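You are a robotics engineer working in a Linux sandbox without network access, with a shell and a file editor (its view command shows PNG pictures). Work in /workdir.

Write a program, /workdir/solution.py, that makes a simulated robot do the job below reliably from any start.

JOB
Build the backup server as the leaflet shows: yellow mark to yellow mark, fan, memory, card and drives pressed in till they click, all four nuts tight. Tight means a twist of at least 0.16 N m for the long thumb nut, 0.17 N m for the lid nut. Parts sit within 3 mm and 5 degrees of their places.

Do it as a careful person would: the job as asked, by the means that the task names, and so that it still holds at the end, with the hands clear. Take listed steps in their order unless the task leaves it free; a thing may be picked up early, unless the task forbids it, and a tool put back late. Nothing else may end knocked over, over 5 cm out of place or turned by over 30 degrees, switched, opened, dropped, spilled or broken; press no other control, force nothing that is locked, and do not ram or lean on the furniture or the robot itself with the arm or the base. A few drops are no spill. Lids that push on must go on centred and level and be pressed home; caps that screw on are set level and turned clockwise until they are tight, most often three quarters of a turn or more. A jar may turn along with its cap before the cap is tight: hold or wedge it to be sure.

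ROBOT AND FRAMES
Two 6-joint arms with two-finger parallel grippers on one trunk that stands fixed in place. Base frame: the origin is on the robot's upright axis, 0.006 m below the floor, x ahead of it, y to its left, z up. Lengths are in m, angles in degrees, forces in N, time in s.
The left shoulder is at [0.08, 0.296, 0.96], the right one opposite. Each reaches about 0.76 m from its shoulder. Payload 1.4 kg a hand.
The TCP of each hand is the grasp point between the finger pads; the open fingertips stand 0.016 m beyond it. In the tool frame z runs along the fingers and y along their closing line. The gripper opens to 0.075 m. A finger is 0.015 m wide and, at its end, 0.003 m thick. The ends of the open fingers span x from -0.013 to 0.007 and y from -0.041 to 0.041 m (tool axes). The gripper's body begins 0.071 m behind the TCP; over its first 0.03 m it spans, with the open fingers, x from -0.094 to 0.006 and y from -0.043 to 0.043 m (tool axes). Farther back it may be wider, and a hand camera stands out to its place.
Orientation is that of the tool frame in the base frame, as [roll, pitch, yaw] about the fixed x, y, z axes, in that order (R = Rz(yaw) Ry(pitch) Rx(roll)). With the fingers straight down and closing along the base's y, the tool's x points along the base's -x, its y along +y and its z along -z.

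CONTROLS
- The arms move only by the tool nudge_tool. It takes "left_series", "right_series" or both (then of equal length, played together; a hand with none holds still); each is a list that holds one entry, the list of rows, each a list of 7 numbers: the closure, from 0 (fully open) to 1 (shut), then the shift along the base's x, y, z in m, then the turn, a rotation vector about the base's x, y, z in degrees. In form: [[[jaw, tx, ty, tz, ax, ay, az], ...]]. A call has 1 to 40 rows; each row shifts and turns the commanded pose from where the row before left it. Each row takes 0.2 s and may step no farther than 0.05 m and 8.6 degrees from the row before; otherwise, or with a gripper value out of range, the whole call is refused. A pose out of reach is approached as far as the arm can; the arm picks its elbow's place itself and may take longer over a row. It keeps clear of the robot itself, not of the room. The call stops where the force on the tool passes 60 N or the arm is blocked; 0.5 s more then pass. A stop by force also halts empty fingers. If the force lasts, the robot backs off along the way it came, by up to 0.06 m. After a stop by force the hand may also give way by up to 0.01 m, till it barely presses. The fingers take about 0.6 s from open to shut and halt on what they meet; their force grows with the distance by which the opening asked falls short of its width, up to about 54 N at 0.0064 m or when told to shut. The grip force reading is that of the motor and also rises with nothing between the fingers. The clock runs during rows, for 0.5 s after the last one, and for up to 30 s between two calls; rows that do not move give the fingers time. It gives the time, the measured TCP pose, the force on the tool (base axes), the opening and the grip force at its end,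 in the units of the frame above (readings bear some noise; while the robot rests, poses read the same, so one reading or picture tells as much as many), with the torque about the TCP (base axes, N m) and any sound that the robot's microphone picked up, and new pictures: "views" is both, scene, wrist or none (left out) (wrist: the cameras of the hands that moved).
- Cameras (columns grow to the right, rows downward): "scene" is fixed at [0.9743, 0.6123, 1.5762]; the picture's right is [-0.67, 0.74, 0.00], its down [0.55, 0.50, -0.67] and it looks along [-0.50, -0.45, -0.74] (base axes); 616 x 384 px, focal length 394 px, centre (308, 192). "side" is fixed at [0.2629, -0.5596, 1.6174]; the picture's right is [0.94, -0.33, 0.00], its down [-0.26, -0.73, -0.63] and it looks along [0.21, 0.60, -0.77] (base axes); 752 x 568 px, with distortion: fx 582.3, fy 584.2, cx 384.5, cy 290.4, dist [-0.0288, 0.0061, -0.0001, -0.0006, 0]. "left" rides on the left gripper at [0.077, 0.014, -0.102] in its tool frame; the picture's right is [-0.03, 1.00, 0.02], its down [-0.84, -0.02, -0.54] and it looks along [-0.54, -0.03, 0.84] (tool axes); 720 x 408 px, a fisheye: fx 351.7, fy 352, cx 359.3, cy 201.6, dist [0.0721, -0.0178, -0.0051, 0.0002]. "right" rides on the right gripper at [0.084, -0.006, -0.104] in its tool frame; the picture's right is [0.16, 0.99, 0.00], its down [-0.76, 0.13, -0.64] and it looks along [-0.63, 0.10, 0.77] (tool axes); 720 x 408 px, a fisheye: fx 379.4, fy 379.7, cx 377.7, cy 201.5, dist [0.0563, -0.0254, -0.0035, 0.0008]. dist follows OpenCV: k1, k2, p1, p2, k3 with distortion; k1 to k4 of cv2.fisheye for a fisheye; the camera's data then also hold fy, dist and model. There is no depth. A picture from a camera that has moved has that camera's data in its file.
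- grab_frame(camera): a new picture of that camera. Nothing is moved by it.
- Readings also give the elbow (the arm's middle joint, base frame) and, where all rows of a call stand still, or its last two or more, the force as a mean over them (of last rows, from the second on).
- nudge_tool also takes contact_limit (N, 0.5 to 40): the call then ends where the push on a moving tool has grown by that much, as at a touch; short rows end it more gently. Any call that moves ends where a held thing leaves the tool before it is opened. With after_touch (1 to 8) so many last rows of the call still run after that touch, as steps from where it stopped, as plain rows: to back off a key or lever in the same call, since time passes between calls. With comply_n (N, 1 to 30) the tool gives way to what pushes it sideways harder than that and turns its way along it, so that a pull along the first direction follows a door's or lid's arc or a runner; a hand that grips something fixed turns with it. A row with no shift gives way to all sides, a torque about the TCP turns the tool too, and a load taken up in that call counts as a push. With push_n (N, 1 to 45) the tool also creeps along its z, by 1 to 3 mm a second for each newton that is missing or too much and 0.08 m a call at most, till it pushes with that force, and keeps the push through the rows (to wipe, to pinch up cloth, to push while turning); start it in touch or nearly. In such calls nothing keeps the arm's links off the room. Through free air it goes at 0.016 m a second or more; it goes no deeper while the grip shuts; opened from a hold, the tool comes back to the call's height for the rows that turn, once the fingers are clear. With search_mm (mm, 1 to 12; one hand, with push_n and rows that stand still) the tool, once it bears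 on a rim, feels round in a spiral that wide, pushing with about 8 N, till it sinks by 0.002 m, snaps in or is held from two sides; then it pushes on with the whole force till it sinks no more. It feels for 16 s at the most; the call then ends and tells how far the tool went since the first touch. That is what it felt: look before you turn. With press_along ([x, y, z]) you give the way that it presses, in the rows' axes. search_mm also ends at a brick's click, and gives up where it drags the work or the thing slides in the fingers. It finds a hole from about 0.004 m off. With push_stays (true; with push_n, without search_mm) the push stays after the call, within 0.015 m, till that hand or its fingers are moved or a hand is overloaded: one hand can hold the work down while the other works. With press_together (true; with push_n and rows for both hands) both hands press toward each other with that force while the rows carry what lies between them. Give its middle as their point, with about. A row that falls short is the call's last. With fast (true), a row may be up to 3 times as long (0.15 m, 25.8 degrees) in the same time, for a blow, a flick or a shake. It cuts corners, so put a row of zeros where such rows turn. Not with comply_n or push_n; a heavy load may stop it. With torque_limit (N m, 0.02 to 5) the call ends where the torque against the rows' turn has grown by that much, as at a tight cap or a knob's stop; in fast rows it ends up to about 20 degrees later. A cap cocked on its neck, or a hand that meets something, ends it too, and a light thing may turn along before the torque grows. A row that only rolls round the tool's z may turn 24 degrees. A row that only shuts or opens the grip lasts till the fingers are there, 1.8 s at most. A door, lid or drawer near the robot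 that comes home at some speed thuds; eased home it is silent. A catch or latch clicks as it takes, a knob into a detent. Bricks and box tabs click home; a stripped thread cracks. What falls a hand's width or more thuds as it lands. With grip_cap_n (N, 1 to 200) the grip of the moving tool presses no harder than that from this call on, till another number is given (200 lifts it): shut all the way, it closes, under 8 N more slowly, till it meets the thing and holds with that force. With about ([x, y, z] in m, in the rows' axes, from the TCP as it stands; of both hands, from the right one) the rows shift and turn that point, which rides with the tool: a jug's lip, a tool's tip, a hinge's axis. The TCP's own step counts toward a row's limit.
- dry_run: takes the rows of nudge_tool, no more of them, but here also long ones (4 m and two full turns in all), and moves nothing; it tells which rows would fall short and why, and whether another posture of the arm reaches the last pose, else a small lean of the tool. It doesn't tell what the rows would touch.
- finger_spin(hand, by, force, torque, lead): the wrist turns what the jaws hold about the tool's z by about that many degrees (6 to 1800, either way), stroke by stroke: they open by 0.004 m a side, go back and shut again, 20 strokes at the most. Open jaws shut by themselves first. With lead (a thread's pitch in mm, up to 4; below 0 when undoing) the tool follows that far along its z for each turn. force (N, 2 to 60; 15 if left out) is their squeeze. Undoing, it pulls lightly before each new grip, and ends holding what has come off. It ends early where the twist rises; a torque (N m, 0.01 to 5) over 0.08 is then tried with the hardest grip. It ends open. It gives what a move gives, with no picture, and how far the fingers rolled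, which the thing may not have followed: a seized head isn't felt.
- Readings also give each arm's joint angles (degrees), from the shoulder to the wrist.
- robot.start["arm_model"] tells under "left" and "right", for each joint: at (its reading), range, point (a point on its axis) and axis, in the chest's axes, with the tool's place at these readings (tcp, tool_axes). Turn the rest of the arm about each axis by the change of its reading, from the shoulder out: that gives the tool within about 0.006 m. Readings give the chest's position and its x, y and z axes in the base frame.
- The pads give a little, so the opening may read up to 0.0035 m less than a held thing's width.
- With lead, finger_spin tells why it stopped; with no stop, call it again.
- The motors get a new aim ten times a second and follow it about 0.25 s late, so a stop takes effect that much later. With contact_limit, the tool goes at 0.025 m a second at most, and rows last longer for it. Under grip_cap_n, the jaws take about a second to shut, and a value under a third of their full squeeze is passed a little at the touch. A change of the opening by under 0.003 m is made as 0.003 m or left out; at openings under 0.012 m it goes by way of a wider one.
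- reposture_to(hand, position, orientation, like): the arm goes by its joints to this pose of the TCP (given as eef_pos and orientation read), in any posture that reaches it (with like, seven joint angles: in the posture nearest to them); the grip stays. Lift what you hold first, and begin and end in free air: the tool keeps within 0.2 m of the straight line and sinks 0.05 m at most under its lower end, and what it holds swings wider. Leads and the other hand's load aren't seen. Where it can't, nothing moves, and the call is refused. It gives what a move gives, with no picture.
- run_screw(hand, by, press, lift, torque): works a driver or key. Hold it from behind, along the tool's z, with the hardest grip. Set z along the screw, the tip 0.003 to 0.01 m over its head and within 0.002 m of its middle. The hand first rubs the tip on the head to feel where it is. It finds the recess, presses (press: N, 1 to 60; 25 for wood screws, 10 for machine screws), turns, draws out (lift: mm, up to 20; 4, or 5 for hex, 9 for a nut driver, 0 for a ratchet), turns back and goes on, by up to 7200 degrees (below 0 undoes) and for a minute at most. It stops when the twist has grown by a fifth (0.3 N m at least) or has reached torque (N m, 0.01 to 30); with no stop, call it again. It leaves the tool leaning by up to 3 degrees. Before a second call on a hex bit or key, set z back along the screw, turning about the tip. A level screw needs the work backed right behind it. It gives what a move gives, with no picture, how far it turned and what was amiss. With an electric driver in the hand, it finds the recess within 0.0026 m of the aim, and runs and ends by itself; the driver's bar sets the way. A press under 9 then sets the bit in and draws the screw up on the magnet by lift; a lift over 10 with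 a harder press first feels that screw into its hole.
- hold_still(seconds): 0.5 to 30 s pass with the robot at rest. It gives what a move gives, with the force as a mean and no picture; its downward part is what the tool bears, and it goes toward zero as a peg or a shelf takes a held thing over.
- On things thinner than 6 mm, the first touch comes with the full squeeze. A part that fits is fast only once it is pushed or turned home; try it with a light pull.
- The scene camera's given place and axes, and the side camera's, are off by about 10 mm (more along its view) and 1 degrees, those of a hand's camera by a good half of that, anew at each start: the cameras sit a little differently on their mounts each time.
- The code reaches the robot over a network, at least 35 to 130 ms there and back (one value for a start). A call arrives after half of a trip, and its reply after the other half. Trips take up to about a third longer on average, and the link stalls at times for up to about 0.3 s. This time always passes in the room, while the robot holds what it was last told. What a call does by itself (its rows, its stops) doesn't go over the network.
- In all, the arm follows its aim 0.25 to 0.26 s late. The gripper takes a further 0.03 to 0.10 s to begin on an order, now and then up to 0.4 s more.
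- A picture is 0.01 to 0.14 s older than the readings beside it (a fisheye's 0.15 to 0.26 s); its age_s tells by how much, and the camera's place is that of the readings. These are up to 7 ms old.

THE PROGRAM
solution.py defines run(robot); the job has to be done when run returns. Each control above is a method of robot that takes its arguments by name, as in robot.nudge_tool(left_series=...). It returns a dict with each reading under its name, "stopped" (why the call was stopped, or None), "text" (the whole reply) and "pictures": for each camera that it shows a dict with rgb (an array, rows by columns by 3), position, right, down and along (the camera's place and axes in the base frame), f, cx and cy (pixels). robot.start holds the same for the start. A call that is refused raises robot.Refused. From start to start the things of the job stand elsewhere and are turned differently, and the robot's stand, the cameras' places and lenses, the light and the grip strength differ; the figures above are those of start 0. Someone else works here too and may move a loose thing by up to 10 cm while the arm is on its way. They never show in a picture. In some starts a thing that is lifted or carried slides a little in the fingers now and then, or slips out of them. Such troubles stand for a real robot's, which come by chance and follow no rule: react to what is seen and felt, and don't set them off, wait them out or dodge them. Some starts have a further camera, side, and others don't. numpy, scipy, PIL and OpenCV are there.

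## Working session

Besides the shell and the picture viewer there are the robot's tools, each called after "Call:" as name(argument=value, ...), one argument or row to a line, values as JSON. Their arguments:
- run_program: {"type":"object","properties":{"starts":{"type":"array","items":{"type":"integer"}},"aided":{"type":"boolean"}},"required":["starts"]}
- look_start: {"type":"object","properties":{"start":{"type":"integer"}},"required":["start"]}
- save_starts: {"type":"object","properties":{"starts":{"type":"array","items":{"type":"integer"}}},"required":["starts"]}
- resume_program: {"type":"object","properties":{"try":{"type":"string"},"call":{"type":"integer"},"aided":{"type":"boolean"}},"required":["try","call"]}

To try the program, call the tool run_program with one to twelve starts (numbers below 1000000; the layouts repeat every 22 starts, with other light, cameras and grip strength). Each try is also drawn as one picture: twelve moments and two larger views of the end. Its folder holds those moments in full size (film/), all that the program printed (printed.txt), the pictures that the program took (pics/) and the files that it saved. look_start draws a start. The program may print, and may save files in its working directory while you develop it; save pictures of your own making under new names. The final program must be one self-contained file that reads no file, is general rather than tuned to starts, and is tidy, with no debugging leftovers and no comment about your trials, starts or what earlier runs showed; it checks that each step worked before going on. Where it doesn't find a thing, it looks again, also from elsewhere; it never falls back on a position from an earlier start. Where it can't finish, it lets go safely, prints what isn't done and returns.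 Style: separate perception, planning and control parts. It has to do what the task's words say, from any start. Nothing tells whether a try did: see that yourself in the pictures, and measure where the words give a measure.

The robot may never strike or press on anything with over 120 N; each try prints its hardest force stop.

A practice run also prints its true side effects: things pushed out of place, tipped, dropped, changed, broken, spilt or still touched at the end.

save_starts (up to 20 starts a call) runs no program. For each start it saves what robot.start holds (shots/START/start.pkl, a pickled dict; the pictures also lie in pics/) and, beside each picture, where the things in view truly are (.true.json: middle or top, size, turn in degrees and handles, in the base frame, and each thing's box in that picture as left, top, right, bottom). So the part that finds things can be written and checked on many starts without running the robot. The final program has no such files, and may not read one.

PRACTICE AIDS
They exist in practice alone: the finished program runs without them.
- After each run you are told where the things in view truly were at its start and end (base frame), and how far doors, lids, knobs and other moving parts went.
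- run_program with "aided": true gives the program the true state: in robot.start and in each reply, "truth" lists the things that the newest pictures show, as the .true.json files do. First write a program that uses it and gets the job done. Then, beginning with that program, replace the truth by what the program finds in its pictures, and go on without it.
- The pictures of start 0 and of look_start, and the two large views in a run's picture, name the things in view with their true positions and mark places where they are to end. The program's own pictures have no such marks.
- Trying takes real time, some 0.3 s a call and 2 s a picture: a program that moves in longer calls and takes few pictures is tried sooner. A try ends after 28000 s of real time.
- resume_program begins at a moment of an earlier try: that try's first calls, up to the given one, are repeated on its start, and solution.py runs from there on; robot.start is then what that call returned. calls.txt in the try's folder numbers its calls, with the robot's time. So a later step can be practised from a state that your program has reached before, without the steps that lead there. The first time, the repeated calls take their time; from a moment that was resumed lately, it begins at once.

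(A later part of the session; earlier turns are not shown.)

```bash
cd /workdir && ls -la src dev && wc -l src/*.py && cat src/a_geometry.py src/b_models.py
```

```text
dev:
total 224
drwxr-xr-x  4 agent agent  4096 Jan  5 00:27 .
drwxr-xr-x 12 agent agent  4096 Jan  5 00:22 ..
drwxr-xr-x  2 agent agent  4096 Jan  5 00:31 __pycache__
-rw-r--r--  1 agent agent  1810 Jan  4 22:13 aid.py
-rw-r--r--  1 agent agent  6993 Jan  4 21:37 ba.py
-rw-r--r--  1 agent agent  3299 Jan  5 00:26 ba2.py
-rw-r--r--  1 agent agent  1653 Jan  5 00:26 ba_frame.py
-rw-r--r--  1 agent agent  2143 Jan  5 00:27 ba_parts.py
-rw-r--r--  1 agent agent  2898 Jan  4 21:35 boot.py
-rw-r--r--  1 agent agent  1198 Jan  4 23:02 d.py
-rw-r--r--  1 agent agent   524 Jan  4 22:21 e2.py
-rw-r--r--  1 agent agent  1089 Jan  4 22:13 env.py
-rw-r--r--  1 agent agent  8990 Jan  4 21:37 finger.pkl
-rw-r--r--  1 agent agent  2025 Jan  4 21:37 fit_finger.py
-rw-r--r--  1 agent agent  1492 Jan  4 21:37 fit_finger2.py
-rw-r--r--  1 agent agent  3016 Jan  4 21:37 fit_frame.py
-rw-r--r--  1 agent agent  1587 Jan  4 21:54 fit_lid.py
-rw-r--r--  1 agent agent  3397 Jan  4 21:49 fit_parts.py
-rw-r--r--  1 agent agent  1879 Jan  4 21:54 fit_parts2.py
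-rw-r--r--  1 agent agent   905 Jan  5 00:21 fr.py
-rw-r--r--  1 agent agent 15686 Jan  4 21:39 frame.pkl
-rw-r--r--  1 agent agent  3813 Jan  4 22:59 harness.py
-rw-r--r--  1 agent agent  1983 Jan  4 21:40 kin.py
-rw-r--r--  1 agent agent   465 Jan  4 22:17 l.py
-rw-r--r--  1 agent agent   851 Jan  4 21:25 lg.py
-rw-r--r--  1 agent agent 19207 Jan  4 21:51 parts.pkl
-rw-r--r--  1 agent agent  1121 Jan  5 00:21 pl.py
drwxr-xr-x  2 agent agent  4096 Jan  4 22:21 sc
-rw-r--r--  1 agent agent  1200 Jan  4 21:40 sect.py
-rw-r--r--  1 agent agent  2262 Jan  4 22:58 t1.py
-rw-r--r--  1 agent agent   189 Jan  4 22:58 t2.py
-rw-r--r--  1 agent agent   975 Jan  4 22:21 t3.py
-rw-r--r--  1 agent agent   422 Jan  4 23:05 t4.py
-rw-r--r--  1 agent agent   302 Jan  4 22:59 t5.py
-rw-r--r--  1 agent agent  1217 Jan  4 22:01 top.py
-rw-r--r--  1 agent agent   274 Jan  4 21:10 tr.py
-rw-r--r--  1 agent agent  9264 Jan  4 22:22 x1.py
-rw-r--r--  1 agent agent  2571 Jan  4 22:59 x2.py
-rw-r--r--  1 agent agent 10887 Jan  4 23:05 x3.py
-rw-r--r--  1 agent agent  1350 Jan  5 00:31 x4.py
-rw-r--r--  1 agent agent  4021 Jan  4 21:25 xbase.py
-rw-r--r--  1 agent agent   756 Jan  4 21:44 zoom.py

src:
total 92
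drwxr-xr-x  2 agent agent  4096 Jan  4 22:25 .
drwxr-xr-x 12 agent agent  4096 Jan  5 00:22 ..
-rw-r--r--  1 agent agent  9428 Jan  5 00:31 a_geometry.py
-rw-r--r--  1 agent agent  8315 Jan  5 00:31 b_models.py
-rw-r--r--  1 agent agent 10936 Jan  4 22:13 c_view.py
-rw-r--r--  1 agent agent 10741 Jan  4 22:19 d_belief.py
-rw-r--r--  1 agent agent  4819 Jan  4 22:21 e_scene.py
-rw-r--r--  1 agent agent 10065 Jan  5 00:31 h_paths.py
-rw-r--r--  1 agent agent  3878 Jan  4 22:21 i_grasps.py
-rw-r--r--  1 agent agent  4022 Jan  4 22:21 j_frame.py
-rw-r--r--  1 agent agent  4985 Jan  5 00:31 k_rig.py
  226 src/a_geometry.py
  135 src/b_models.py
  192 src/c_view.py
  248 src/d_belief.py
  105 src/e_scene.py
  197 src/h_paths.py
   79 src/i_grasps.py
   78 src/j_frame.py
   99 src/k_rig.py
 1359 total
"""Builds the backup server with two arms, guided by the hand cameras."""

import itertools
import re
from collections import namedtuple
from functools import cached_property, lru_cache

import cv2
import numpy as np
from scipy.spatial import ConvexHull

# =============================================================================
# Geometry: poses are 4 x 4 matrices, lengths are in m, angles in degrees
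# =============================================================================

MM = 0.001
X, Y, Z = np.eye(3)


def shift(x=0.0, y=0.0, z=0.0):
    pose = np.eye(4)
    pose[:3, 3] = x, y, z
    return pose


def turn(axis, degrees):
    """The turn about a unit axis by an angle, or by each of many."""
    x, y, z = axis
    skew = np.array([(0, -z, y, 0), (z, 0, -x, 0), (-y, x, 0, 0), (0, 0, 0, 0)])
    angles = np.radians(np.asarray(degrees, float)[..., None, None])
    return np.eye(4) + np.sin(angles) * skew + (1 - np.cos(angles)) * (skew @ skew)


inverse = np.linalg.inv


def carry(pose, points):
    """The points, given in the axes of a pose (or of each of many), in the outer ones."""
    origin = pose[:3, 3] if pose.ndim == 2 else pose[..., None, :3, 3]
    return np.asarray(points) @ pose[..., :3, :3].swapaxes(-1, -2) + origin


def stepped(pose, step):
    """The pose shifted and turned about its own origin by a 6-vector (m, rad; outer axes)."""
    result = pose.copy()
    result[:3, :3] = cv2.Rodrigues(np.array(step[3:6], float))[0] @ pose[:3, :3]
    result[:3, 3] += step[:3]
    return result


def step_between(start, end):
    """The 6-vector that `stepped` needs to get from one pose to the other."""
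    m = end[:3, :3] @ start[:3, :3].T
    spin = 0.5 * np.array([m[2, 1] - m[1, 2], m[0, 2] - m[2, 0], m[1, 0] - m[0, 1]])
    if np.trace(m) < 2.99999:
        spin = cv2.Rodrigues(m)[0][:, 0]
    return np.concatenate([end[:3, 3] - start[:3, 3], spin])


def steps_through(poses):
    return np.array([step_between(a, b) for a, b in zip(poses, poses[1:])])


def between(start, end, count):
    """So many poses in even steps from one pose (left out) to the other."""
    step = step_between(start, end)
    return np.array([stepped(start, step * (k + 1) / count) for k in range(count)])


def turned_about(pose, point, axis, degrees):
    return shift(*point) @ turn(axis, degrees) @ shift(*-np.asarray(point)) @ pose


def norm(vectors):
    return np.sqrt(np.square(vectors).sum(-1))


def unit(vectors):
    return vectors / (norm(vectors)[..., None] + 1e-12)


def heading(vector):
    return np.degrees(np.arctan2(vector[1], vector[0]))


def angle_between(a, b):
    return np.degrees(np.arccos(np.clip(unit(a) @ unit(b), -1, 1)))


def wrapped(degrees):
    return (degrees + 180.0) % 360.0 - 180.0


def lever(offsets):
    """Matrices (3 x 6) that give the shift of points at these offsets from the origin of a step."""
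    x, y, z = np.moveaxis(offsets, -1, 0)
    result = np.zeros(x.shape + (3, 6))
    result[..., :3] = np.eye(3)
    for row, column, value in (0, 4, z), (0, 5, -y), (1, 3, -z), (1, 5, x), (2, 3, y), (2, 4, -x):
        result[..., row, column] = value
    return result


def step_axes(pose):
    """The matrix that turns a step from the pose's axes into the outer ones."""
    return np.kron(np.eye(2), pose[:3, :3])


def doubt(millimetres, degrees):
    """The covariance of a step with these deviations, each given once or per axis."""
    return np.diag(np.square(np.r_[np.ones(3) * millimetres * MM, np.radians(np.ones(3) * degrees)]))


def pairs(*choices):
    return itertools.product(*choices)


def thinned(points, cell):
    return points[np.unique(np.floor(points / cell), axis=0, return_index=True)[1]]


SIDES = (1, -1)


class Solid:
    """A convex body of one colour, given by its corners in mm. A plain one shows no edges."""

    def __init__(self, corners, colour, plain=False, rounding=0.0):
        self.corners = np.array(corners, float) * MM
        self.colour = colour
        self.rounding = rounding * MM
        hull = ConvexHull(self.corners)
        self.planes = hull.equations[np.unique(hull.equations.round(7), axis=0, return_index=True)[1]]
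        self.edges = []
        for face, others in enumerate([] if plain else hull.neighbors):
            for opposite, other in enumerate(others):
                normals = hull.equations[[face, other], :3]
                if face < other and normals[0] @ normals[1] < 0.99999:
                    self.edges.append((self.corners[np.delete(hull.simplices[face], opposite)], normals))


def box(xs, ys, zs, colour, plain=False):
    """A box between the given bounds; a single number stands for that far to both sides."""
    bounds = [(-b, b) if np.isscalar(b) else b for b in (xs, ys, zs)]
    return Solid(list(pairs(*bounds)), colour, plain)


def prism(outline, zs, colour, rounding=0.0):
    return Solid([(x, y, z) for z in zs for x, y in outline], colour, rounding=rounding)


def cylinder(x, y, radius, zs, colour):
    angles = np.linspace(0, 2 * np.pi, 24 if radius > 5 else 12, endpoint=False)
    return prism(list(zip(x + radius * np.cos(angles), y + radius * np.sin(angles))), zs, colour, radius)


class Model:
    """A rigid set of solids, with points strung along its edges."""

    def __init__(self, solids, spacing=2.0):
        self.corners = np.vstack([s.corners for s in solids])
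        self.corners = self.corners[ConvexHull(self.corners).vertices]
        self.low = np.array([s.corners.min(0) for s in solids], np.float32)
        self.high = np.array([s.corners.max(0) for s in solids], np.float32)
        self.rounding = np.array([s.rounding for s in solids], np.float32)
        self.bulky = np.flatnonzero((self.high - self.low).min(1) > 0.5 * MM)
        self.middle = (self.low.min(0) + self.high.max(0)) / 2
        self.radius = norm(self.corners - self.middle).max()
        self.colours = np.array([s.colour for s in solids])
        most = max(len(s.planes) for s in solids)
        self.planes = np.array([np.resize(s.planes, (most, 4)) for s in solids], np.float32)
        rows = []
        for index, solid in enumerate(solids):
            for (a, b), normals in solid.edges:
                count = int(norm(b - a) / (spacing * MM) + 0.8)
                rows += [(a + (b - a) * (k + 0.5) / count, unit(b - a), normals, index) for k in range(count)]
        order = np.random.default_rng(0).permutation(len(rows))
        self.points, self.tangents, self.normals, self.owners = (np.array(column)[order] for column in zip(*rows))

    def cast(self, origin, rays):
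        """How far each ray runs to the first solid it meets (inf: none), and which that is."""
        depth, which = np.full(len(rays), np.inf), np.zeros(len(rays), int)
        origin, rays = origin.astype(np.float32), rays.astype(np.float32)
        slowness = 1 / (rays + np.float32(1e-12))
        enter, leave = np.float32(0), np.float32(np.inf)
        for axis in range(3):
            a = slowness[:, axis, None] * (self.low[:, axis] - origin[axis])
            b = slowness[:, axis, None] * (self.high[:, axis] - origin[axis])
            enter, leave = np.maximum(enter, np.minimum(a, b)), np.minimum(leave, np.maximum(a, b))
        ray, solid = np.nonzero(enter <= leave)
        closing = np.einsum('npk,nk->np', self.planes[solid, :, :3], rays[ray]) + np.float32(1e-12)
        reach = -(self.planes[:, :, :3] @ origin + self.planes[:, :, 3])[solid] / closing
        enter = np.where(closing < 0, reach, 0).max(1)
        hits = np.flatnonzero((enter > 0) & (enter <= np.where(closing > 0, reach, np.inf).min(1)))
        hits = hits[np.argsort(-enter[hits])]
        depth[ray[hits]], which[ray[hits]] = enter[hits], solid[hits]
        return depth, which

    def distance(self, points, within):
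        """How far points lie outside the solids' rounded boxes (below 0: inside), where that is near."""
        order = np.argsort(points[:, 2])
        points = np.asfortranarray(points[order], np.float32)
        result = np.full(len(points), within, np.float32)
        near = ((self.low < points.max(0) + within) & (self.high > points.min(0) - within)).all(1)
        for index in self.bulky[near[self.bulky]]:
            low, high, rounding = self.low[index], self.high[index], self.rounding[index]
            lower = slice(np.searchsorted(points[:, 2], high[2] + np.float32(within)))
            x, y, z = np.maximum(low - points[lower], points[lower] - high).T
            x, y = x + rounding, y + rounding
            flat = np.where((x > 0) & (y > 0), np.hypot(x, y), np.maximum(x, y)) - rounding
            apart = np.where((flat > 0) & (z > 0), np.hypot(flat, z), np.maximum(flat, z))
            result[lower] = np.minimum(result[lower], apart)
        result[order] = result.copy()
        return result

    @cached_property
    def skin(self):
        """Points spread over the surface, the outermost corners among them."""
        cell = min(12 * MM, self.radius / 4)
        points = [self.points]
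        for index in self.bulky[self.rounding[self.bulky] == 0]:
            spans = zip(self.low[index], self.high[index])
            points.append(list(pairs(*(np.linspace(a, b, int((b - a) / cell) + 2) for a, b in spans))))
        points = np.vstack(points)
        points = points[self.distance(points, cell) > -0.5 * MM]
        return np.vstack([self.corners[::1 + len(self.corners) // 32], thinned(points, cell)])


# =============================================================================
# The things of the job: their shapes in mm at the nominal size, and their seats
# =============================================================================

BLACK, GREEN, YELLOW, GOLD, BRASS, STEEL, WHITE, RED, BLUE, PURPLE, GREY, FINGER, WOOD, TABLE, ROOM = range(15)
PALETTE = np.array([
    (30, 30, 32), (15, 75, 40), (170, 150, 25), (130, 105, 35), (100, 75, 20),
    (130, 130, 135), (165, 165, 160), (115, 15, 10), (15, 35, 90), (70, 45, 130),
    (95, 100, 110), (70, 70, 72), (110, 80, 45), (60, 80, 100), (80, 80, 80)], np.float32)

# A place where two fingers can hold a thing: its middle and the width there (mm), the closing line,
# how far the fingertips may reach past the middle (mm, best first), and how much worse than others it is.
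Pinch = namedtuple('Pinch', 'middle width line bites cost', defaults=[0.0])


class Kind:
    """A sort of thing: its shape, the turns about z that leave it the same, and where it can be held."""

    def __init__(self, name, solids, twins=(0,), pinches=(), spacing=2.0):
        self.name = name
        self.model = Model(solids, spacing)
        self.twins = np.array([turn(Z, angle) for angle in twins])
        self.round = len(twins) > 4
        self.pinches = [Pinch(*pinch) for pinch in pinches]


def corner_mark(x, y, legs, z):
    return prism([(x, y), (x + legs, y), (x, y + legs)], (z, z + 0.1), YELLOW)


def frame_solids():
    solids = [box(130, 98, (2, 7), BLACK), box((-114, 54), 75, (7, 11.4), BLACK), box((-114, 54), 75, (11.4, 12), GREEN),
              corner_mark(-56, -36, 14.2, 12), box((-42.35, 2.35), 22.35, (12, 18), BLACK),
              box((-36, -4), 16, (18, 18.1), GOLD), box((-107.1, -98.9), 20.3, (12, 19.1), BLACK)]
    for a in SIDES:
        solids += [box((-42.35, 2.35), (a * 19.3, a * 22.35), (18, 19.5), BLACK),
                   box((-20 + a * 19.3, -20 + a * 22.35), 19.3, (18, 19.5), BLACK),
                   cylinder(-20 + a * 44, 0, 4, (12, 22), STEEL), cylinder(-20 + a * 44, 0, 2.5, (22, 37.2), STEEL),
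                   box((-86.8, 46.8), (a * 55.9, a * 64.1), (12, 19.1), BLACK),
                   box((-107, -99), (a * 20.3, a * 27.3), (12, 22.1), BLACK if a > 0 else YELLOW)]
    for a, b in pairs(SIDES, SIDES):
        solids += [cylinder(-20 + a * 56, b * 34, 3.9, (12, 19.9), STEEL),
                   box((-20 + a * 66.8, -20 + a * 73.7), (b * 56, b * 64), (12, 22.1), BLACK if a > 0 else YELLOW),
                   cylinder(a * 120, b * 88, 4.9, (7, 96), BRASS),
                   cylinder(a * 120, b * 88, 2.45, (96, 109.6 if a == b else 103), STEEL)]
    for x, a in pairs((72, 102), SIDES):
        solids.append(box((x - 8, x + 8), (a * 50.5, a * 54), (7, 42), BLACK))
        solids += [box((x + b * 5.1, x + b * 8), (a * 42.2, a * 50.5), (7, 42), BLACK) for b in SIDES]
    return solids


def sink_solids():
    solids = [box(28, 28, (1, 21), STEEL)]
    for a in SIDES:
        solids += [box((a * 28, a * 53.6), 10.9, (1, 4.2), STEEL), cylinder(a * 44, 0, 3, (4.2, 4.3), BLACK),
                   box((a * 25.5, a * 28), 28, (21, 25), STEEL)]
        solids += [box((a * 15.3, a * 25.5), (b * 25.5, b * 28), (21, 25), STEEL) for b in SIDES]
    return solids


def lid_solids():
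    solids = [box(130, 98, (0.9, 4), WHITE), box(45.3, 6.5, (17.8, 30), BLACK)]
    for a in SIDES:
        solids.append(box((a * 34.5, a * 45.3), 5.6, (4, 17.8), BLACK))
        solids += [box((x - 1.75, x + 1.75), (a * 33.2, a * 76.8), (4, 4.1), BLACK) for x in range(-90, 91, 10)]
    return solids


def parts_board_solids():
    solids = [box(120, 150, (0, 8), WOOD), box((-95, -73), (-117, -95), (8, 16), WOOD, plain=True)]
    racks = (-40, 45, 1.2, 6), (0, 45, 1.2, 6), (40, 12, 1.3, 8), (82, 35, 5.4, 20), (124, 35, 5.4, 20)
    for (y, span, gap, height), a, b in pairs(racks, SIDES, SIDES):
        x = -35 + a * span
        solids.append(box((x - 4, x + 4), (y + b * gap, y + b * (gap + 4.3)), (8, 8 + height), WOOD, plain=True))
    return solids


ANY_TURN = range(0, 360, 20)
FRAME = Kind('server frame', frame_solids(), spacing=2.5,
             pinches=[((a * 120, b * 88, 72), 10, turn(Z, yaw)[:3, 0], [10])
                      for a, b, yaw in pairs(SIDES, SIDES, range(0, 180, 30))])
PARTS_BOARD = Kind('parts board', parts_board_solids(), spacing=4)
PROCESSOR = Kind('processor', [box(18.75, 18.75, (0.8, 2.6), GREEN), box(15, 15, (2.6, 4.3), GREEN),
                               box(15, 15, (4.3, 4.4), WHITE), corner_mark(-15, -15, 12.2, 4.4)],
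                 pinches=[((0, 0, 2), 37.5, line, [3]) for line in (X, Y)], spacing=1.5)
SINK = Kind('heat sink', sink_solids(), (0, 180), [((0, 0, 14), 56, Y, [9, 5]), ((0, 0, 16), 56, X, [7], 1),
                                                   *(((a * 42, 0, 2), 22, Y, [1], 4) for a in SIDES)])
THUMB_NUT = Kind('long thumb nut', [cylinder(0, 0, 7.9, (0, 1.9), RED), cylinder(0, 0, 5.3, (1.9, 29), RED),
                                    cylinder(0, 0, 8.9, (29, 41.7), RED)],
                 ANY_TURN, [((0, 0, 35), 18, Y, [7]), ((0, 0, 13), 10.5, Y, [6], 0.5)], spacing=1.2)
FAN = Kind('processor fan', [box(24.9, 24.9, (0, 14.7), BLACK), cylinder(0, 0, 10.2, (14.7, 14.8), WHITE)],
           (0, 90, 180, 270), [((x, 0, 9), 50, Y, [5, 2], abs(x) / 8) for x in (0, -16, 16)], spacing=1.5)
MEMORY = Kind('memory module', [box(66.5, 0.75, (0, 9), GOLD), box((-52, 66.3), 3.15, (9, 33), BLUE),
                                box((-66.3, -52), 3.15, (9, 33), YELLOW)],
              pinches=[((x, 0, 24), 6.5, Y, [11], abs(x) / 30) for x in (0, -48, 48)])
CARD = Kind('network card', [box(0.8, 20, (0, 10.5), GOLD), box(0.8, (-24, 40.1), (10.5, 55.1), GREEN),
                             box(6, (-12, 22), (26.4, 53), BLACK), box(6.9, (-40.1, -24), (16.1, 55), YELLOW)],
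            pinches=[((0, 2, 44), 12, X, [11]), ((0, -33, 36), 14, X, [6], 1.5), ((0, -33, 35.5), 39, Z, [4], 2)],
            spacing=1.5)
DRIVE = Kind('backup drive', [box(4.75, 50.2, (0, 70), GREY), box(4.85, 35.2, (27.8, 53.3), WHITE),
                              box(4.85, 35.2, (53.3, 63.1), PURPLE)],
             (0, 180), [((0, y, 58), 9.5, X, [12, 4], abs(y) / 20) for y in (0, -36, 36)])
LID = Kind('server lid', lid_solids(), (0, 180), [((x, 0, 23), 13, Y, [11], abs(x) / 8) for x in (0, -36, 36)], spacing=4)
LID_NUT = Kind('lid nut', [cylinder(0, 0, 7.3, (0, 5), BRASS), cylinder(0, 0, 11, (5, 16.7), BRASS)],
               ANY_TURN, [((0, 0, 11), 22, Y, [6])], spacing=1.2)

# Where a part belongs in the frame (mm); how far above that it can first touch, and below which height it
# has surely entered; and, where it goes into a slot and not over studs, from the slot's middle to its end.
Seat = namedtuple('Seat', 'kind place depth entered slot', defaults=[(0, 0, 0)])
SEATS = [Seat(PROCESSOR, (-20, 0, 18), 2.5, 5),
         Seat(SINK, (-20, 0, 22.4), 16, 9),
         *(Seat(THUMB_NUT, (-20 + a * 44, 0, 26.5), 12, 8.5) for a in SIDES),
         Seat(FAN, (-20, 0, 43.4), 4, 2.5, (25, 0, 0)),
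         *(Seat(MEMORY, (-20, a * 60, 12), 10, 4.5, (66.5, 0, 0)) for a in SIDES),
         Seat(CARD, (-103, 0, 12), 10, 4.5, (0, 20, 0)),
         *(Seat(DRIVE, (x, 0, 12), 30, 20, (0, 50, 0)) for x in (72, 102)),
         Seat(LID, (0, 0, 96), 14, 3),
         *(Seat(LID_NUT, (a * 120, a * 88, 100), 10, 7.5) for a in SIDES)]


@lru_cache(maxsize=None)
def hand_model(side, opening):
    """The gripper in the tool's axes, at an opening in mm; the fingers alone show edges."""
    blade = [(5.9, -0.15, 16), (-4.7, -0.15, 16), (5.9, 2.75, 16), (-18.5, 0.35, 3.7),
             (-66.7, 2.8, -55.5), (7.7, 2.8, -55), (7.7, 14.1, -55)]
    rib = [(7.4, 1.7, -15.1), (7.4, 7.75, -15.1), (7.7, 23.5, -53.8), (7.8, 23.5, -61.7),
           (7.8, 3.6, -61.7), (-28.7, 3.6, -61.9), (-28.7, 23.5, -61.9)]
    solids = [Solid([(x, a * (y + opening / 2), z) for x, y, z in corners], FINGER)
              for corners, a in pairs((blade, rib), SIDES)]
    rack = (side * (opening / 2 - 35), side * (opening / 2 + 23))
    return Model(solids + [box((-14, 8), rack, (-80, -62), FINGER, plain=True),
                           box((-94, 7), 43, (-101, -70), FINGER, plain=True),
                           box((-79, -9), 35, (-270, -101), FINGER, plain=True)])
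```

```bash
cd /workdir && cat src/c_view.py src/d_belief.py
```

```text
# =============================================================================
# Perception: pictures, and models fitted to their edges
# =============================================================================

# Brightness, red against green and yellow against blue, from red, green and blue.
OPPONENT = np.array([(0.577, 0.577, 0.577), (1.4, -1.4, 0), (0.8, 0.8, -1.6)], np.float32)
FICKLE = np.isin(np.arange(len(PALETTE)), (STEEL, FINGER, ROOM))

Body = namedtuple('Body', 'model pose scale')
Outline = namedtuple('Outline', 'points pixels across colours share')
Fit = namedtuple('Fit', 'pose information score share count')


class View:
    """One picture of a hand camera, with its fisheye lens. Bodies are given in the camera's axes."""

    def __init__(self, picture):
        self.rgb = picture['rgb']
        self.size = np.array(self.rgb.shape[1::-1])
        self.focal = np.array([picture['f'], picture.get('fy', picture['f'])])
        self.centre = np.array([picture['cx'], picture['cy']]) - 0.5
        self.angles = np.linspace(0, 1.45, 200)
        terms = sum(k * self.angles ** (2 * n + 2) for n, k in enumerate(picture['dist'][:4]))
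        self.radii = np.maximum.accumulate(self.angles * (1 + terms))
        self.image = cv2.transform(cv2.GaussianBlur(self.rgb.astype(np.float32), (0, 0), 0.7), OPPONENT)

    def project(self, points):
        off = norm(points[..., :2]) + 1e-12
        radius = np.interp(np.arctan2(off, points[..., 2]), self.angles, self.radii)
        return self.centre + self.focal * points[..., :2] * (radius / off)[..., None]

    def rays(self, pixels):
        flat = (pixels - self.centre) / self.focal
        radius = norm(flat) + 1e-12
        angle = np.interp(radius, self.radii, self.angles)
        return np.concatenate([flat * (np.sin(angle) / radius)[..., None], np.cos(angle)[..., None]], -1)

    def inside(self, pixels, margin=2):
        framed = ((pixels > margin) & (pixels < self.size - 1 - margin)).all(-1)
        return framed & (norm(pixels - self.centre) < 355 - margin)

    def flow(self, points, origin):
        """How the points' pixels move (2 x 6 each) with a step about the origin."""
        slopes = (self.project(points[:, None] + 1e-5 * np.eye(3)) - self.project(points)[:, None]) / 1e-5
        return slopes.swapaxes(1, 2) @ lever(points - origin)

    def grid(self, stride):
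        columns, rows = np.meshgrid(*(np.arange(stride / 2 - 0.5, n, stride) for n in self.size))
        return np.stack([columns, rows], -1)

    def covered(self, bodies, stride=6):
        """A mask of the pixels that show the bodies or lie right beside them."""
        grid = self.grid(stride)
        hit = np.isfinite(cast(bodies, self.rays(grid.reshape(-1, 2)))[0]).reshape(grid.shape[:2])
        return cv2.resize(hit.astype(np.float32), tuple(self.size)) > 0.1


def sample(image, pixels, outside=None):
    """The image's values at pixels (rows by columns by 2), interpolated."""
    border = dict(borderMode=cv2.BORDER_REPLICATE) if outside is None else dict(borderValue=(outside,) * 4)
    return cv2.remap(image, pixels.astype(np.float32, copy=False), None, cv2.INTER_LINEAR, **border)


def cast(bodies, rays):
    """Depth, colour, body and solid that each ray from the origin meets first."""
    depth, colour = np.full(len(rays), np.inf), np.full(len(rays), ROOM)
    owner, solid = np.full(len(rays), -1), np.zeros(len(rays), int)
    for index, (model, pose, scale) in enumerate(bodies):
        middle = carry(pose, model.middle * scale)
        near = np.flatnonzero(middle @ middle - np.maximum(rays @ middle, 0) ** 2 < (model.radius * scale) ** 2)
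        if len(near):
            reach, which = model.cast(-pose[:3, 3] @ pose[:3, :3] / scale, rays[near] @ pose[:3, :3])
            first = reach * scale < depth[near]
            near, which = near[first], which[first]
            depth[near], colour[near], owner[near], solid[near] = reach[first] * scale, model.colours[which], index, which
    return depth, colour, owner, solid


def outline(view, body, others, most, offsets, margin=4):
    """Points on the body's visible edges, and the colours that belong at these pixel offsets across them."""
    model, pose, scale = body
    eye = -pose[:3, 3] @ pose[:3, :3] / scale
    facing = np.einsum('nfk,nk->nf', model.normals, eye - model.points) > 0
    chosen = np.flatnonzero(facing[:, 0] != facing[:, 1])
    inside = view.inside(view.project(carry(pose, model.points[chosen] * scale)), margin)
    chosen = chosen[inside][:most]
    points = carry(pose, model.points[chosen] * scale)
    pixels = view.project(points)
    across = unit(view.project(points + 1e-4 * model.tangents[chosen] @ pose[:3, :3].T) - pixels)[:, ::-1] * (1, -1)
    steps = np.outer(offsets, (-1, 1))
    rays = view.rays(pixels + steps[:, :, None, None] * across)
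    depth, colour, owner, solid = (a.reshape(rays.shape[:3]) for a in cast([body] + others, rays.reshape(-1, 3)))
    own = ((owner[0] == 0) & (solid[0] == model.owners[chosen])).any(0)
    hidden = (depth[0] < norm(points) - 8 * MM) & ((owner[0] != 0) | (solid[0] != model.owners[chosen]))
    shown = own & ~hidden.any(0) & (colour[0, 0] != colour[0, 1])
    share = inside.mean() * (1 - (hidden & (owner[0] != 0)).any(0).sum() / max(len(chosen), 1))
    return Outline(model.points[chosen][shown] * scale, pixels[shown], across[shown], colour[:, :, shown], share)


def expected_change(colours):
    """The direction in which the colour changes across edges, and where it can't be told."""
    change = (PALETTE[colours[1]] - PALETTE[colours[0]]) @ OPPONENT.T
    return unit(change), FICKLE[colours].any(0) | (norm(change) < 45)


def likeness(image, pixels, reach, colours):
    """How much the image looks like the expected edges (0 to 1), for each row of trial pixels."""
    change = sample(image, pixels + reach, np.nan) - sample(image, pixels - reach, np.nan)
    direction, unknown = expected_change(colours)
    size = np.sqrt(np.einsum('tnk,tnk->tn', change, change))
    along = np.where(unknown, 0.85 * size, np.einsum('tnk,nk->tn', change, direction))
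    agreement = np.nan_to_num(np.maximum(along / (size + 8), 0), nan=0.5)
    return np.square(agreement) @ balance(colours)


def balance(colours):
    """Weights for edge points, summing to 1, that let the rarer pairs of colours count for more."""
    pair = colours.min(0) * len(PALETTE) + colours.max(0)
    weights = (colours[0] != colours[1]) / np.sqrt(np.bincount(pair)[pair] + 0.05 * len(pair))
    return (weights / (weights.sum() + 1e-9)).astype(np.float32)


def rough_fit(view, body, others, hand, covariance):
    """The pose, within its doubt, at which the body's edges look best, found by narrowing random trials."""
    offsets = (1.5, 2.5, 4, 6.5, 10)
    edges = outline(view, body, others, 260, offsets, margin=-25)
    if len(edges.pixels) < 12:
        return body.pose
    root = np.linalg.cholesky(covariance)
    flow = view.flow(carry(body.pose, edges.points), body.pose[:3, 3]).reshape(-1, 6) @ root
    spreads, modes = np.linalg.svd(flow / np.sqrt(len(edges.pixels)), full_matrices=False)[1:]
    if spreads[0] < 1.5:
        return body.pose
    flow = (modes @ flow.T).astype(np.float32)
    random = np.random.default_rng(0)
    best = np.zeros((1, 6))
    first = np.searchsorted(offsets[:-1], min(spreads[0] / 2, edges.pixels.std(0).max() / 2))
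    for level in [*range(first, -1, -1), 0]:
        scatter = np.minimum(1.0, offsets[level] / spreads) if len(best) > 1 else 1.3
        count = int(np.clip(np.prod(1 + spreads / offsets[level]) * 25, 200, 3000)) if len(best) == 1 else 300
        trials = np.vstack([best, np.resize(best, (count, 6)) + scatter * random.standard_normal((count, 6))])
        pixels = edges.pixels.astype(np.float32) + (trials.astype(np.float32) @ flow).reshape(len(trials), -1, 2)
        reach = (offsets[level] * edges.across).astype(np.float32)
        scores = likeness(hand, pixels, reach, edges.colours[level]) - 0.002 * np.square(trials).sum(1)
        best = trials[np.argsort(-scores)[:15]]
    return stepped(body.pose, root @ (best[0] @ modes))


def nearest_edges(view, edges, reach):
    """For each outline point the offset (px) of the likeliest edge across it, and whether there is one."""
    steps = np.arange(-reach - 2, reach + 3.0)
    lines = edges.pixels[:, None] + edges.across[:, None] * steps[:, None]
    along = 1.5 * edges.across[:, None, ::-1] * (1, -1)
    profiles = sum(sample(view.image, lines + k * along) for k in (-1, 0, 1)) / 3
    slopes = (profiles[:, 2:] - profiles[:, :-2]) / 2
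    direction, unknown = expected_change(edges.colours[0])
    size = norm(slopes)
    before, here, after = size[:, :-2], size[:, 1:-1], size[:, 2:]
    fitting = unknown[:, None] | (np.einsum('nsk,nk->ns', slopes[:, 1:-1], direction) > 0.3 * here)
    merit = ((here >= after) & (here > before) & (here > 2.5) & fitting) * np.sqrt(here)
    best = np.arange(len(size)), (merit * np.exp(-np.square(steps[2:-2] / reach))).argmax(1)
    fraction = 0.5 * (before - after)[best] / ((before + after - 2 * here)[best] - 1e-9)
    lighter = slopes[:, 1:-1, 0][best] / (here[best] + 1e-9)
    return steps[2:-2][best[1]] + np.clip(fraction, -0.5, 0.5), merit[best] > 0, lighter


def fine_fit(view, body, others, expected, covariance):
    """Draws the body onto the nearest edges. A seventh unknown takes up the glow of light into dark."""
    pose, glow = body.pose, 0.0
    prior = np.diag(np.full(7, 1 / 0.25 ** 2))
    prior[:6, :6] = inverse(covariance)
    for reach in 4, 2:
        edges = outline(view, body._replace(pose=pose), others, 500, (1.2, 2.5))
        clean = (edges.colours[0] == edges.colours[1]).all(0)
        if clean.sum() < 12:
            return Fit(pose, np.zeros((6, 6)), 0.0, 0.0, 0)
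        edges = Outline(*(a[clean] for a in edges[:3]), edges.colours[:, :, clean], edges.share)
        offsets, found, lighter = nearest_edges(view, edges, reach)
        slopes = np.einsum('nk,nkj->nj', edges.across, view.flow(carry(pose, edges.points), pose[:3, 3]))
        slopes = np.c_[slopes, lighter]
        so_far, step = np.r_[step_between(expected, pose), 0], np.r_[np.zeros(6), glow]
        for tolerance in np.geomspace(reach * 0.6, 0.8, 6):
            misses = offsets - slopes @ step
            weights = found / np.square(1 + np.square(misses / tolerance)) * min(1, 80 / len(found)) / 0.45 ** 2
            information = slopes.T @ (slopes * weights[:, None])
            step += np.linalg.solve(information + prior, slopes.T @ (weights * misses) - prior @ (so_far + step))
        pose, glow = stepped(pose, step), step[6]
    information = information[:6, :6] - np.outer(information[:6, 6], information[6, :6]) / (information + prior)[6, 6]
    score = (found & (abs(offsets - slopes @ step) < 1.1)) @ balance(edges.colours[0])
    return Fit(pose, information, float(score), edges.share, len(found))


# =============================================================================
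# Perception: what is believed of the arms and the things, and how surely
# =============================================================================

class Belief:
    """An extended Kalman filter over unknowns that each take up their share of a step."""

    def __init__(self):
        self.covariance = np.zeros((0, 0))
        self.unknowns = []

    def __len__(self):
        return len(self.covariance)

    def add(self, unknown, covariance):
        slots = slice(len(self), len(self) + len(covariance))
        self.covariance = np.pad(self.covariance, (0, len(covariance)))
        self.covariance[slots, slots] = covariance
        self.unknowns.append(unknown)
        return slots

    def move(self, step):
        for unknown in self.unknowns:
            unknown.move(step[unknown.slots])

    def doubt(self, slopes):
        return slopes @ self.covariance @ slopes.T

    def fuse(self, measure, information, rounds=1):
        """Takes in a measurement; `measure()` gives what is unexplained of it, and its slopes."""
        done = np.zeros(len(self))
        for _ in range(rounds):
            miss, slopes = measure()
            trust = information @ inverse(np.eye(len(miss)) + self.doubt(slopes) @ information)
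            gain = self.covariance @ slopes.T @ trust
            step = gain @ (miss + slopes @ done)
            self.move(step - done)
            done = step
        self.covariance -= gain @ (slopes @ self.covariance)
        self.covariance = (self.covariance + self.covariance.T) / 2

    def restate(self, slots, slopes, covariance):
        """Makes the error in these slots the given mix of all errors, plus a new one."""
        self.covariance[slots] = slopes @ self.covariance
        self.covariance[:, slots] = self.covariance @ slopes.T
        self.covariance[slots, slots] += covariance


class Numbers:
    """Plain unknown numbers."""

    def __init__(self, belief, values, deviations):
        self.values = np.array(values, float)
        self.slots = belief.add(self, np.diag(np.square(deviations)))

    def move(self, step):
        self.values = self.values + step


class Node:
    """An unknown pose that rides on its parent."""

    def __init__(self, belief, parent, local, covariance):
        self.belief, self.parent, self.local = belief, parent, local
        self.slots = belief.add(self, covariance)

    def move(self, step):
        self.local = stepped(self.local, step)

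    @property
    def base(self):
        return self.parent.pose if self.parent else np.eye(4)

    @property
    def pose(self):
        return self.base @ self.local

    def slopes(self, point):
        """How a point riding on this node shifts and turns (base axes) with each unknown."""
        slopes = self.parent.slopes(point) if self.parent else np.zeros((6, len(self.belief)))
        slopes[:, self.slots] = np.vstack([lever(point - self.pose[:3, 3]), np.eye(6)[3:]]) @ step_axes(self.base)
        return slopes

    def ride_on(self, parent, covariance):
        """Goes over to another parent where it is, give or take the covariance (that parent's axes)."""
        pose = self.pose
        slopes = step_axes(parent.pose).T @ (self.slopes(pose[:3, 3]) - parent.slopes(pose[:3, 3]))
        self.belief.restate(self.slots, slopes, covariance)
        self.parent, self.local = parent, inverse(parent.pose) @ pose

    def put(self, parent, pose, covariance):
        """Forgets what was known, and starts from this pose."""
        self.belief.restate(self.slots, np.zeros((6, len(self.belief))), covariance)
        self.parent, self.local = parent, inverse(parent.pose) @ pose

    def loosen(self, covariance):
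        self.belief.covariance[self.slots, self.slots] += covariance


UPPER_ARM, FOREARM, WRIST = 0.264, float(np.hypot(0.245, 0.06)), 0.074
LINKS = (shift(), Z), (shift(0.02), Y), (shift(z=UPPER_ARM), Y), (shift(z=FOREARM), Y), (shift(z=WRIST), X), (shift(), Z)
FLANGE_TO_TOOL = np.array([0.044, 0, 0.1662])
JOINT_LOW = np.array([-100, -60, 8, -74, -88, -117.5])
JOINT_HIGH = np.array([100, 115, 150, 101.5, 88, 117.5])


class Linkage:
    """An arm's joints: the angles that the motors read, and by how much the true ones differ."""

    def __init__(self, belief, side):
        self.belief = belief
        self.root = np.array([0.06, 0.3 * side, 0.9599])
        self.offsets = Numbers(belief, np.zeros(6), [1.2, 1.5, 1.5, 2.5, 2.5, 2.5])
        self.sag = Numbers(belief, np.zeros(6), [0, 1.5, 1.5, 2, 2, 2])
        self.read(np.zeros(6))

    def read(self, angles):
        self.angles = angles
        self.levers = self.weight_levers(angles)
        self.known = None, None

    def forward(self, angles):
        """The tool's pose at these angles (or at each row of them), and each joint's place and axis."""
        pose, joints = shift(*self.root), []
        for (link, axis), angle in zip(LINKS, angles.T):
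            pose = pose @ link @ turn(axis, angle)
            joints.append((pose[..., :3, 3], pose[..., :3, :3] @ axis))
        return pose @ shift(*FLANGE_TO_TOOL), np.array(joints)

    def backward(self, poses):
        """The angles for a pose, or for each of many; the elbow's goes below 0 where it is out of reach."""
        axes = poses[..., :3, :3]
        x, y, z = np.moveaxis(poses[..., :3, 3] - axes @ FLANGE_TO_TOOL - self.root, -1, 0)
        swing = np.arctan2(y, x)
        outward = np.cos(swing) * axes[..., 0, 2] + np.sin(swing) * axes[..., 1, 2]
        sideways = np.cos(swing)[..., None] * axes[..., 1, :] - np.sin(swing)[..., None] * axes[..., 0, :]
        pitch = np.arctan2(outward, axes[..., 2, 2]) % (2 * np.pi)
        out, up = np.hypot(x, y) - 0.02 - WRIST * np.sin(pitch), z - WRIST * np.cos(pitch)
        cosine = (out ** 2 + up ** 2 - UPPER_ARM ** 2 - FOREARM ** 2) / (2 * UPPER_ARM * FOREARM)
        elbow = np.arccos(np.clip(cosine, -1, 1))
        shoulder = np.arctan2(out, up) - np.arctan2(FOREARM * np.sin(elbow), UPPER_ARM + FOREARM * np.cos(elbow))
        return np.degrees(np.stack([swing, shoulder, elbow - np.maximum(cosine - 1, 0), pitch - shoulder - elbow,
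                                    -np.arcsin(np.clip(sideways[..., 2], -1, 1)),
                                    np.arctan2(sideways[..., 0], sideways[..., 1])], -1))

    @staticmethod
    def weight_levers(angles):
        """The lever (m) of the hand's weight about each joint, less its usual one."""
        _, shoulder, elbow, wrist, lean, roll = np.moveaxis(np.radians(angles), -1, 0)
        hand = (WRIST + 0.08 * np.cos(lean)) * np.sin(shoulder + elbow + wrist)
        forearm = FOREARM * np.sin(shoulder + elbow) + 0.6 * hand
        whole = UPPER_ARM * np.sin(shoulder) + 0.7 * forearm
        return np.stack([0 * roll, whole - 0.35, forearm - 0.25, hand, -0.08 * np.sin(lean), 0 * roll], -1)

    def angles_for(self, poses):
        """The readings at which the tool truly has these poses."""
        angles = self.backward(poses) - self.offsets.values
        return angles - self.sag.values * self.weight_levers(angles)

    def pose_at(self, angles):
        return self.forward(angles + self.offsets.values + self.sag.values * self.weight_levers(angles))[0]

    def chain(self):
        angles = self.angles + self.offsets.values + self.sag.values * self.levers
        if not np.array_equal(angles, self.known[0]):
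            self.known = angles, self.forward(angles)
        return self.known[1]

    @property
    def pose(self):
        return self.chain()[0]

    def twists(self, point):
        """How a point riding on the tool shifts and turns for a degree of each joint."""
        places, axes = self.chain()[1].swapaxes(0, 1)
        return np.radians(np.c_[np.cross(axes, point - places), axes].T)

    def slopes(self, point):
        slopes = np.zeros((6, len(self.belief)))
        slopes[:, self.offsets.slots] = self.twists(point)
        slopes[:, self.sag.slots] = slopes[:, self.offsets.slots] * self.levers
        return slopes


def read_pose(reply, name):
    roll, pitch, yaw = reply[name + '_orientation']
    return shift(*reply[name + '_eef_pos']) @ turn(Z, yaw) @ turn(Y, pitch) @ turn(X, roll)


class Arm:
    """One arm: its linkage, the tool with its play, and the camera on it."""

    PLAY = np.array([0.16, 0.07, 0.07, 0.12, 0.14, 0.14])

    def __init__(self, belief, name, start):
        self.belief, self.name = belief, name
        self.side = 1 if name == 'left' else -1
        self.linkage = Linkage(belief, self.side)
        self.tool = Node(belief, self.linkage, np.eye(4), doubt(0, 0))
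        picture, camera = start['pictures'][name], np.eye(4)
        u, _, v = np.linalg.svd(np.array([picture['right'], picture['down'], picture['along']]).T)
        camera[:3, :3], camera[:3, 3] = u @ v, picture['position']
        mount = inverse(read_pose(start, name)) @ camera
        self.camera = Node(belief, self.tool, mount, step_axes(mount) @ doubt((4, 4, 8), 0.5) @ step_axes(mount).T)
        self.reading, self.load = np.eye(4), None
        self.read(start)

    def read(self, reply):
        """Takes new readings. The farther the arm has gone, the less is left known of its play."""
        reading = read_pose(reply, self.name)
        step = step_between(self.reading, reading)
        self.reading, self.opening = reading, reply[self.name + '_grip_width']
        self.force = np.array(reply[self.name + '_ft_force'])
        self.linkage.read(self.linkage.backward(reading))
        travel = norm(step[:3]) + 0.15 * norm(step[3:])
        kept = np.exp(-travel / 0.06)
        twists = step_axes(self.linkage.pose).T @ self.linkage.twists(reading[:3, 3]) * self.PLAY
        fresh = (1 - kept ** 2) * (twists @ twists.T + doubt(0.4, 0)) + min(1, travel / MM) * doubt(0.25, 0.1)
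        self.belief.restate(self.tool.slots, kept * np.eye(len(self.belief))[self.tool.slots], fresh)
        self.tool.local = stepped(np.eye(4), kept * step_between(np.eye(4), self.tool.local))

    def body(self):
        return Body(hand_model(self.side, round(self.opening / MM)), self.tool.pose, 1.0)


class Thing(Node):
    """A thing on the table, in a hand or in the server."""

    def __init__(self, belief, kind, size):
        super().__init__(belief, None, np.eye(4), doubt(0, 0))
        self.kind, self.size = kind, size

    @property
    def found(self):
        return self.parent is not None

    @property
    def scale(self):
        return self.size.values[0]

    @property
    def middle(self):
        return carry(self.pose, self.kind.model.middle * self.scale)

    def body(self):
        return Body(self.kind.model, self.pose, self.scale)
```

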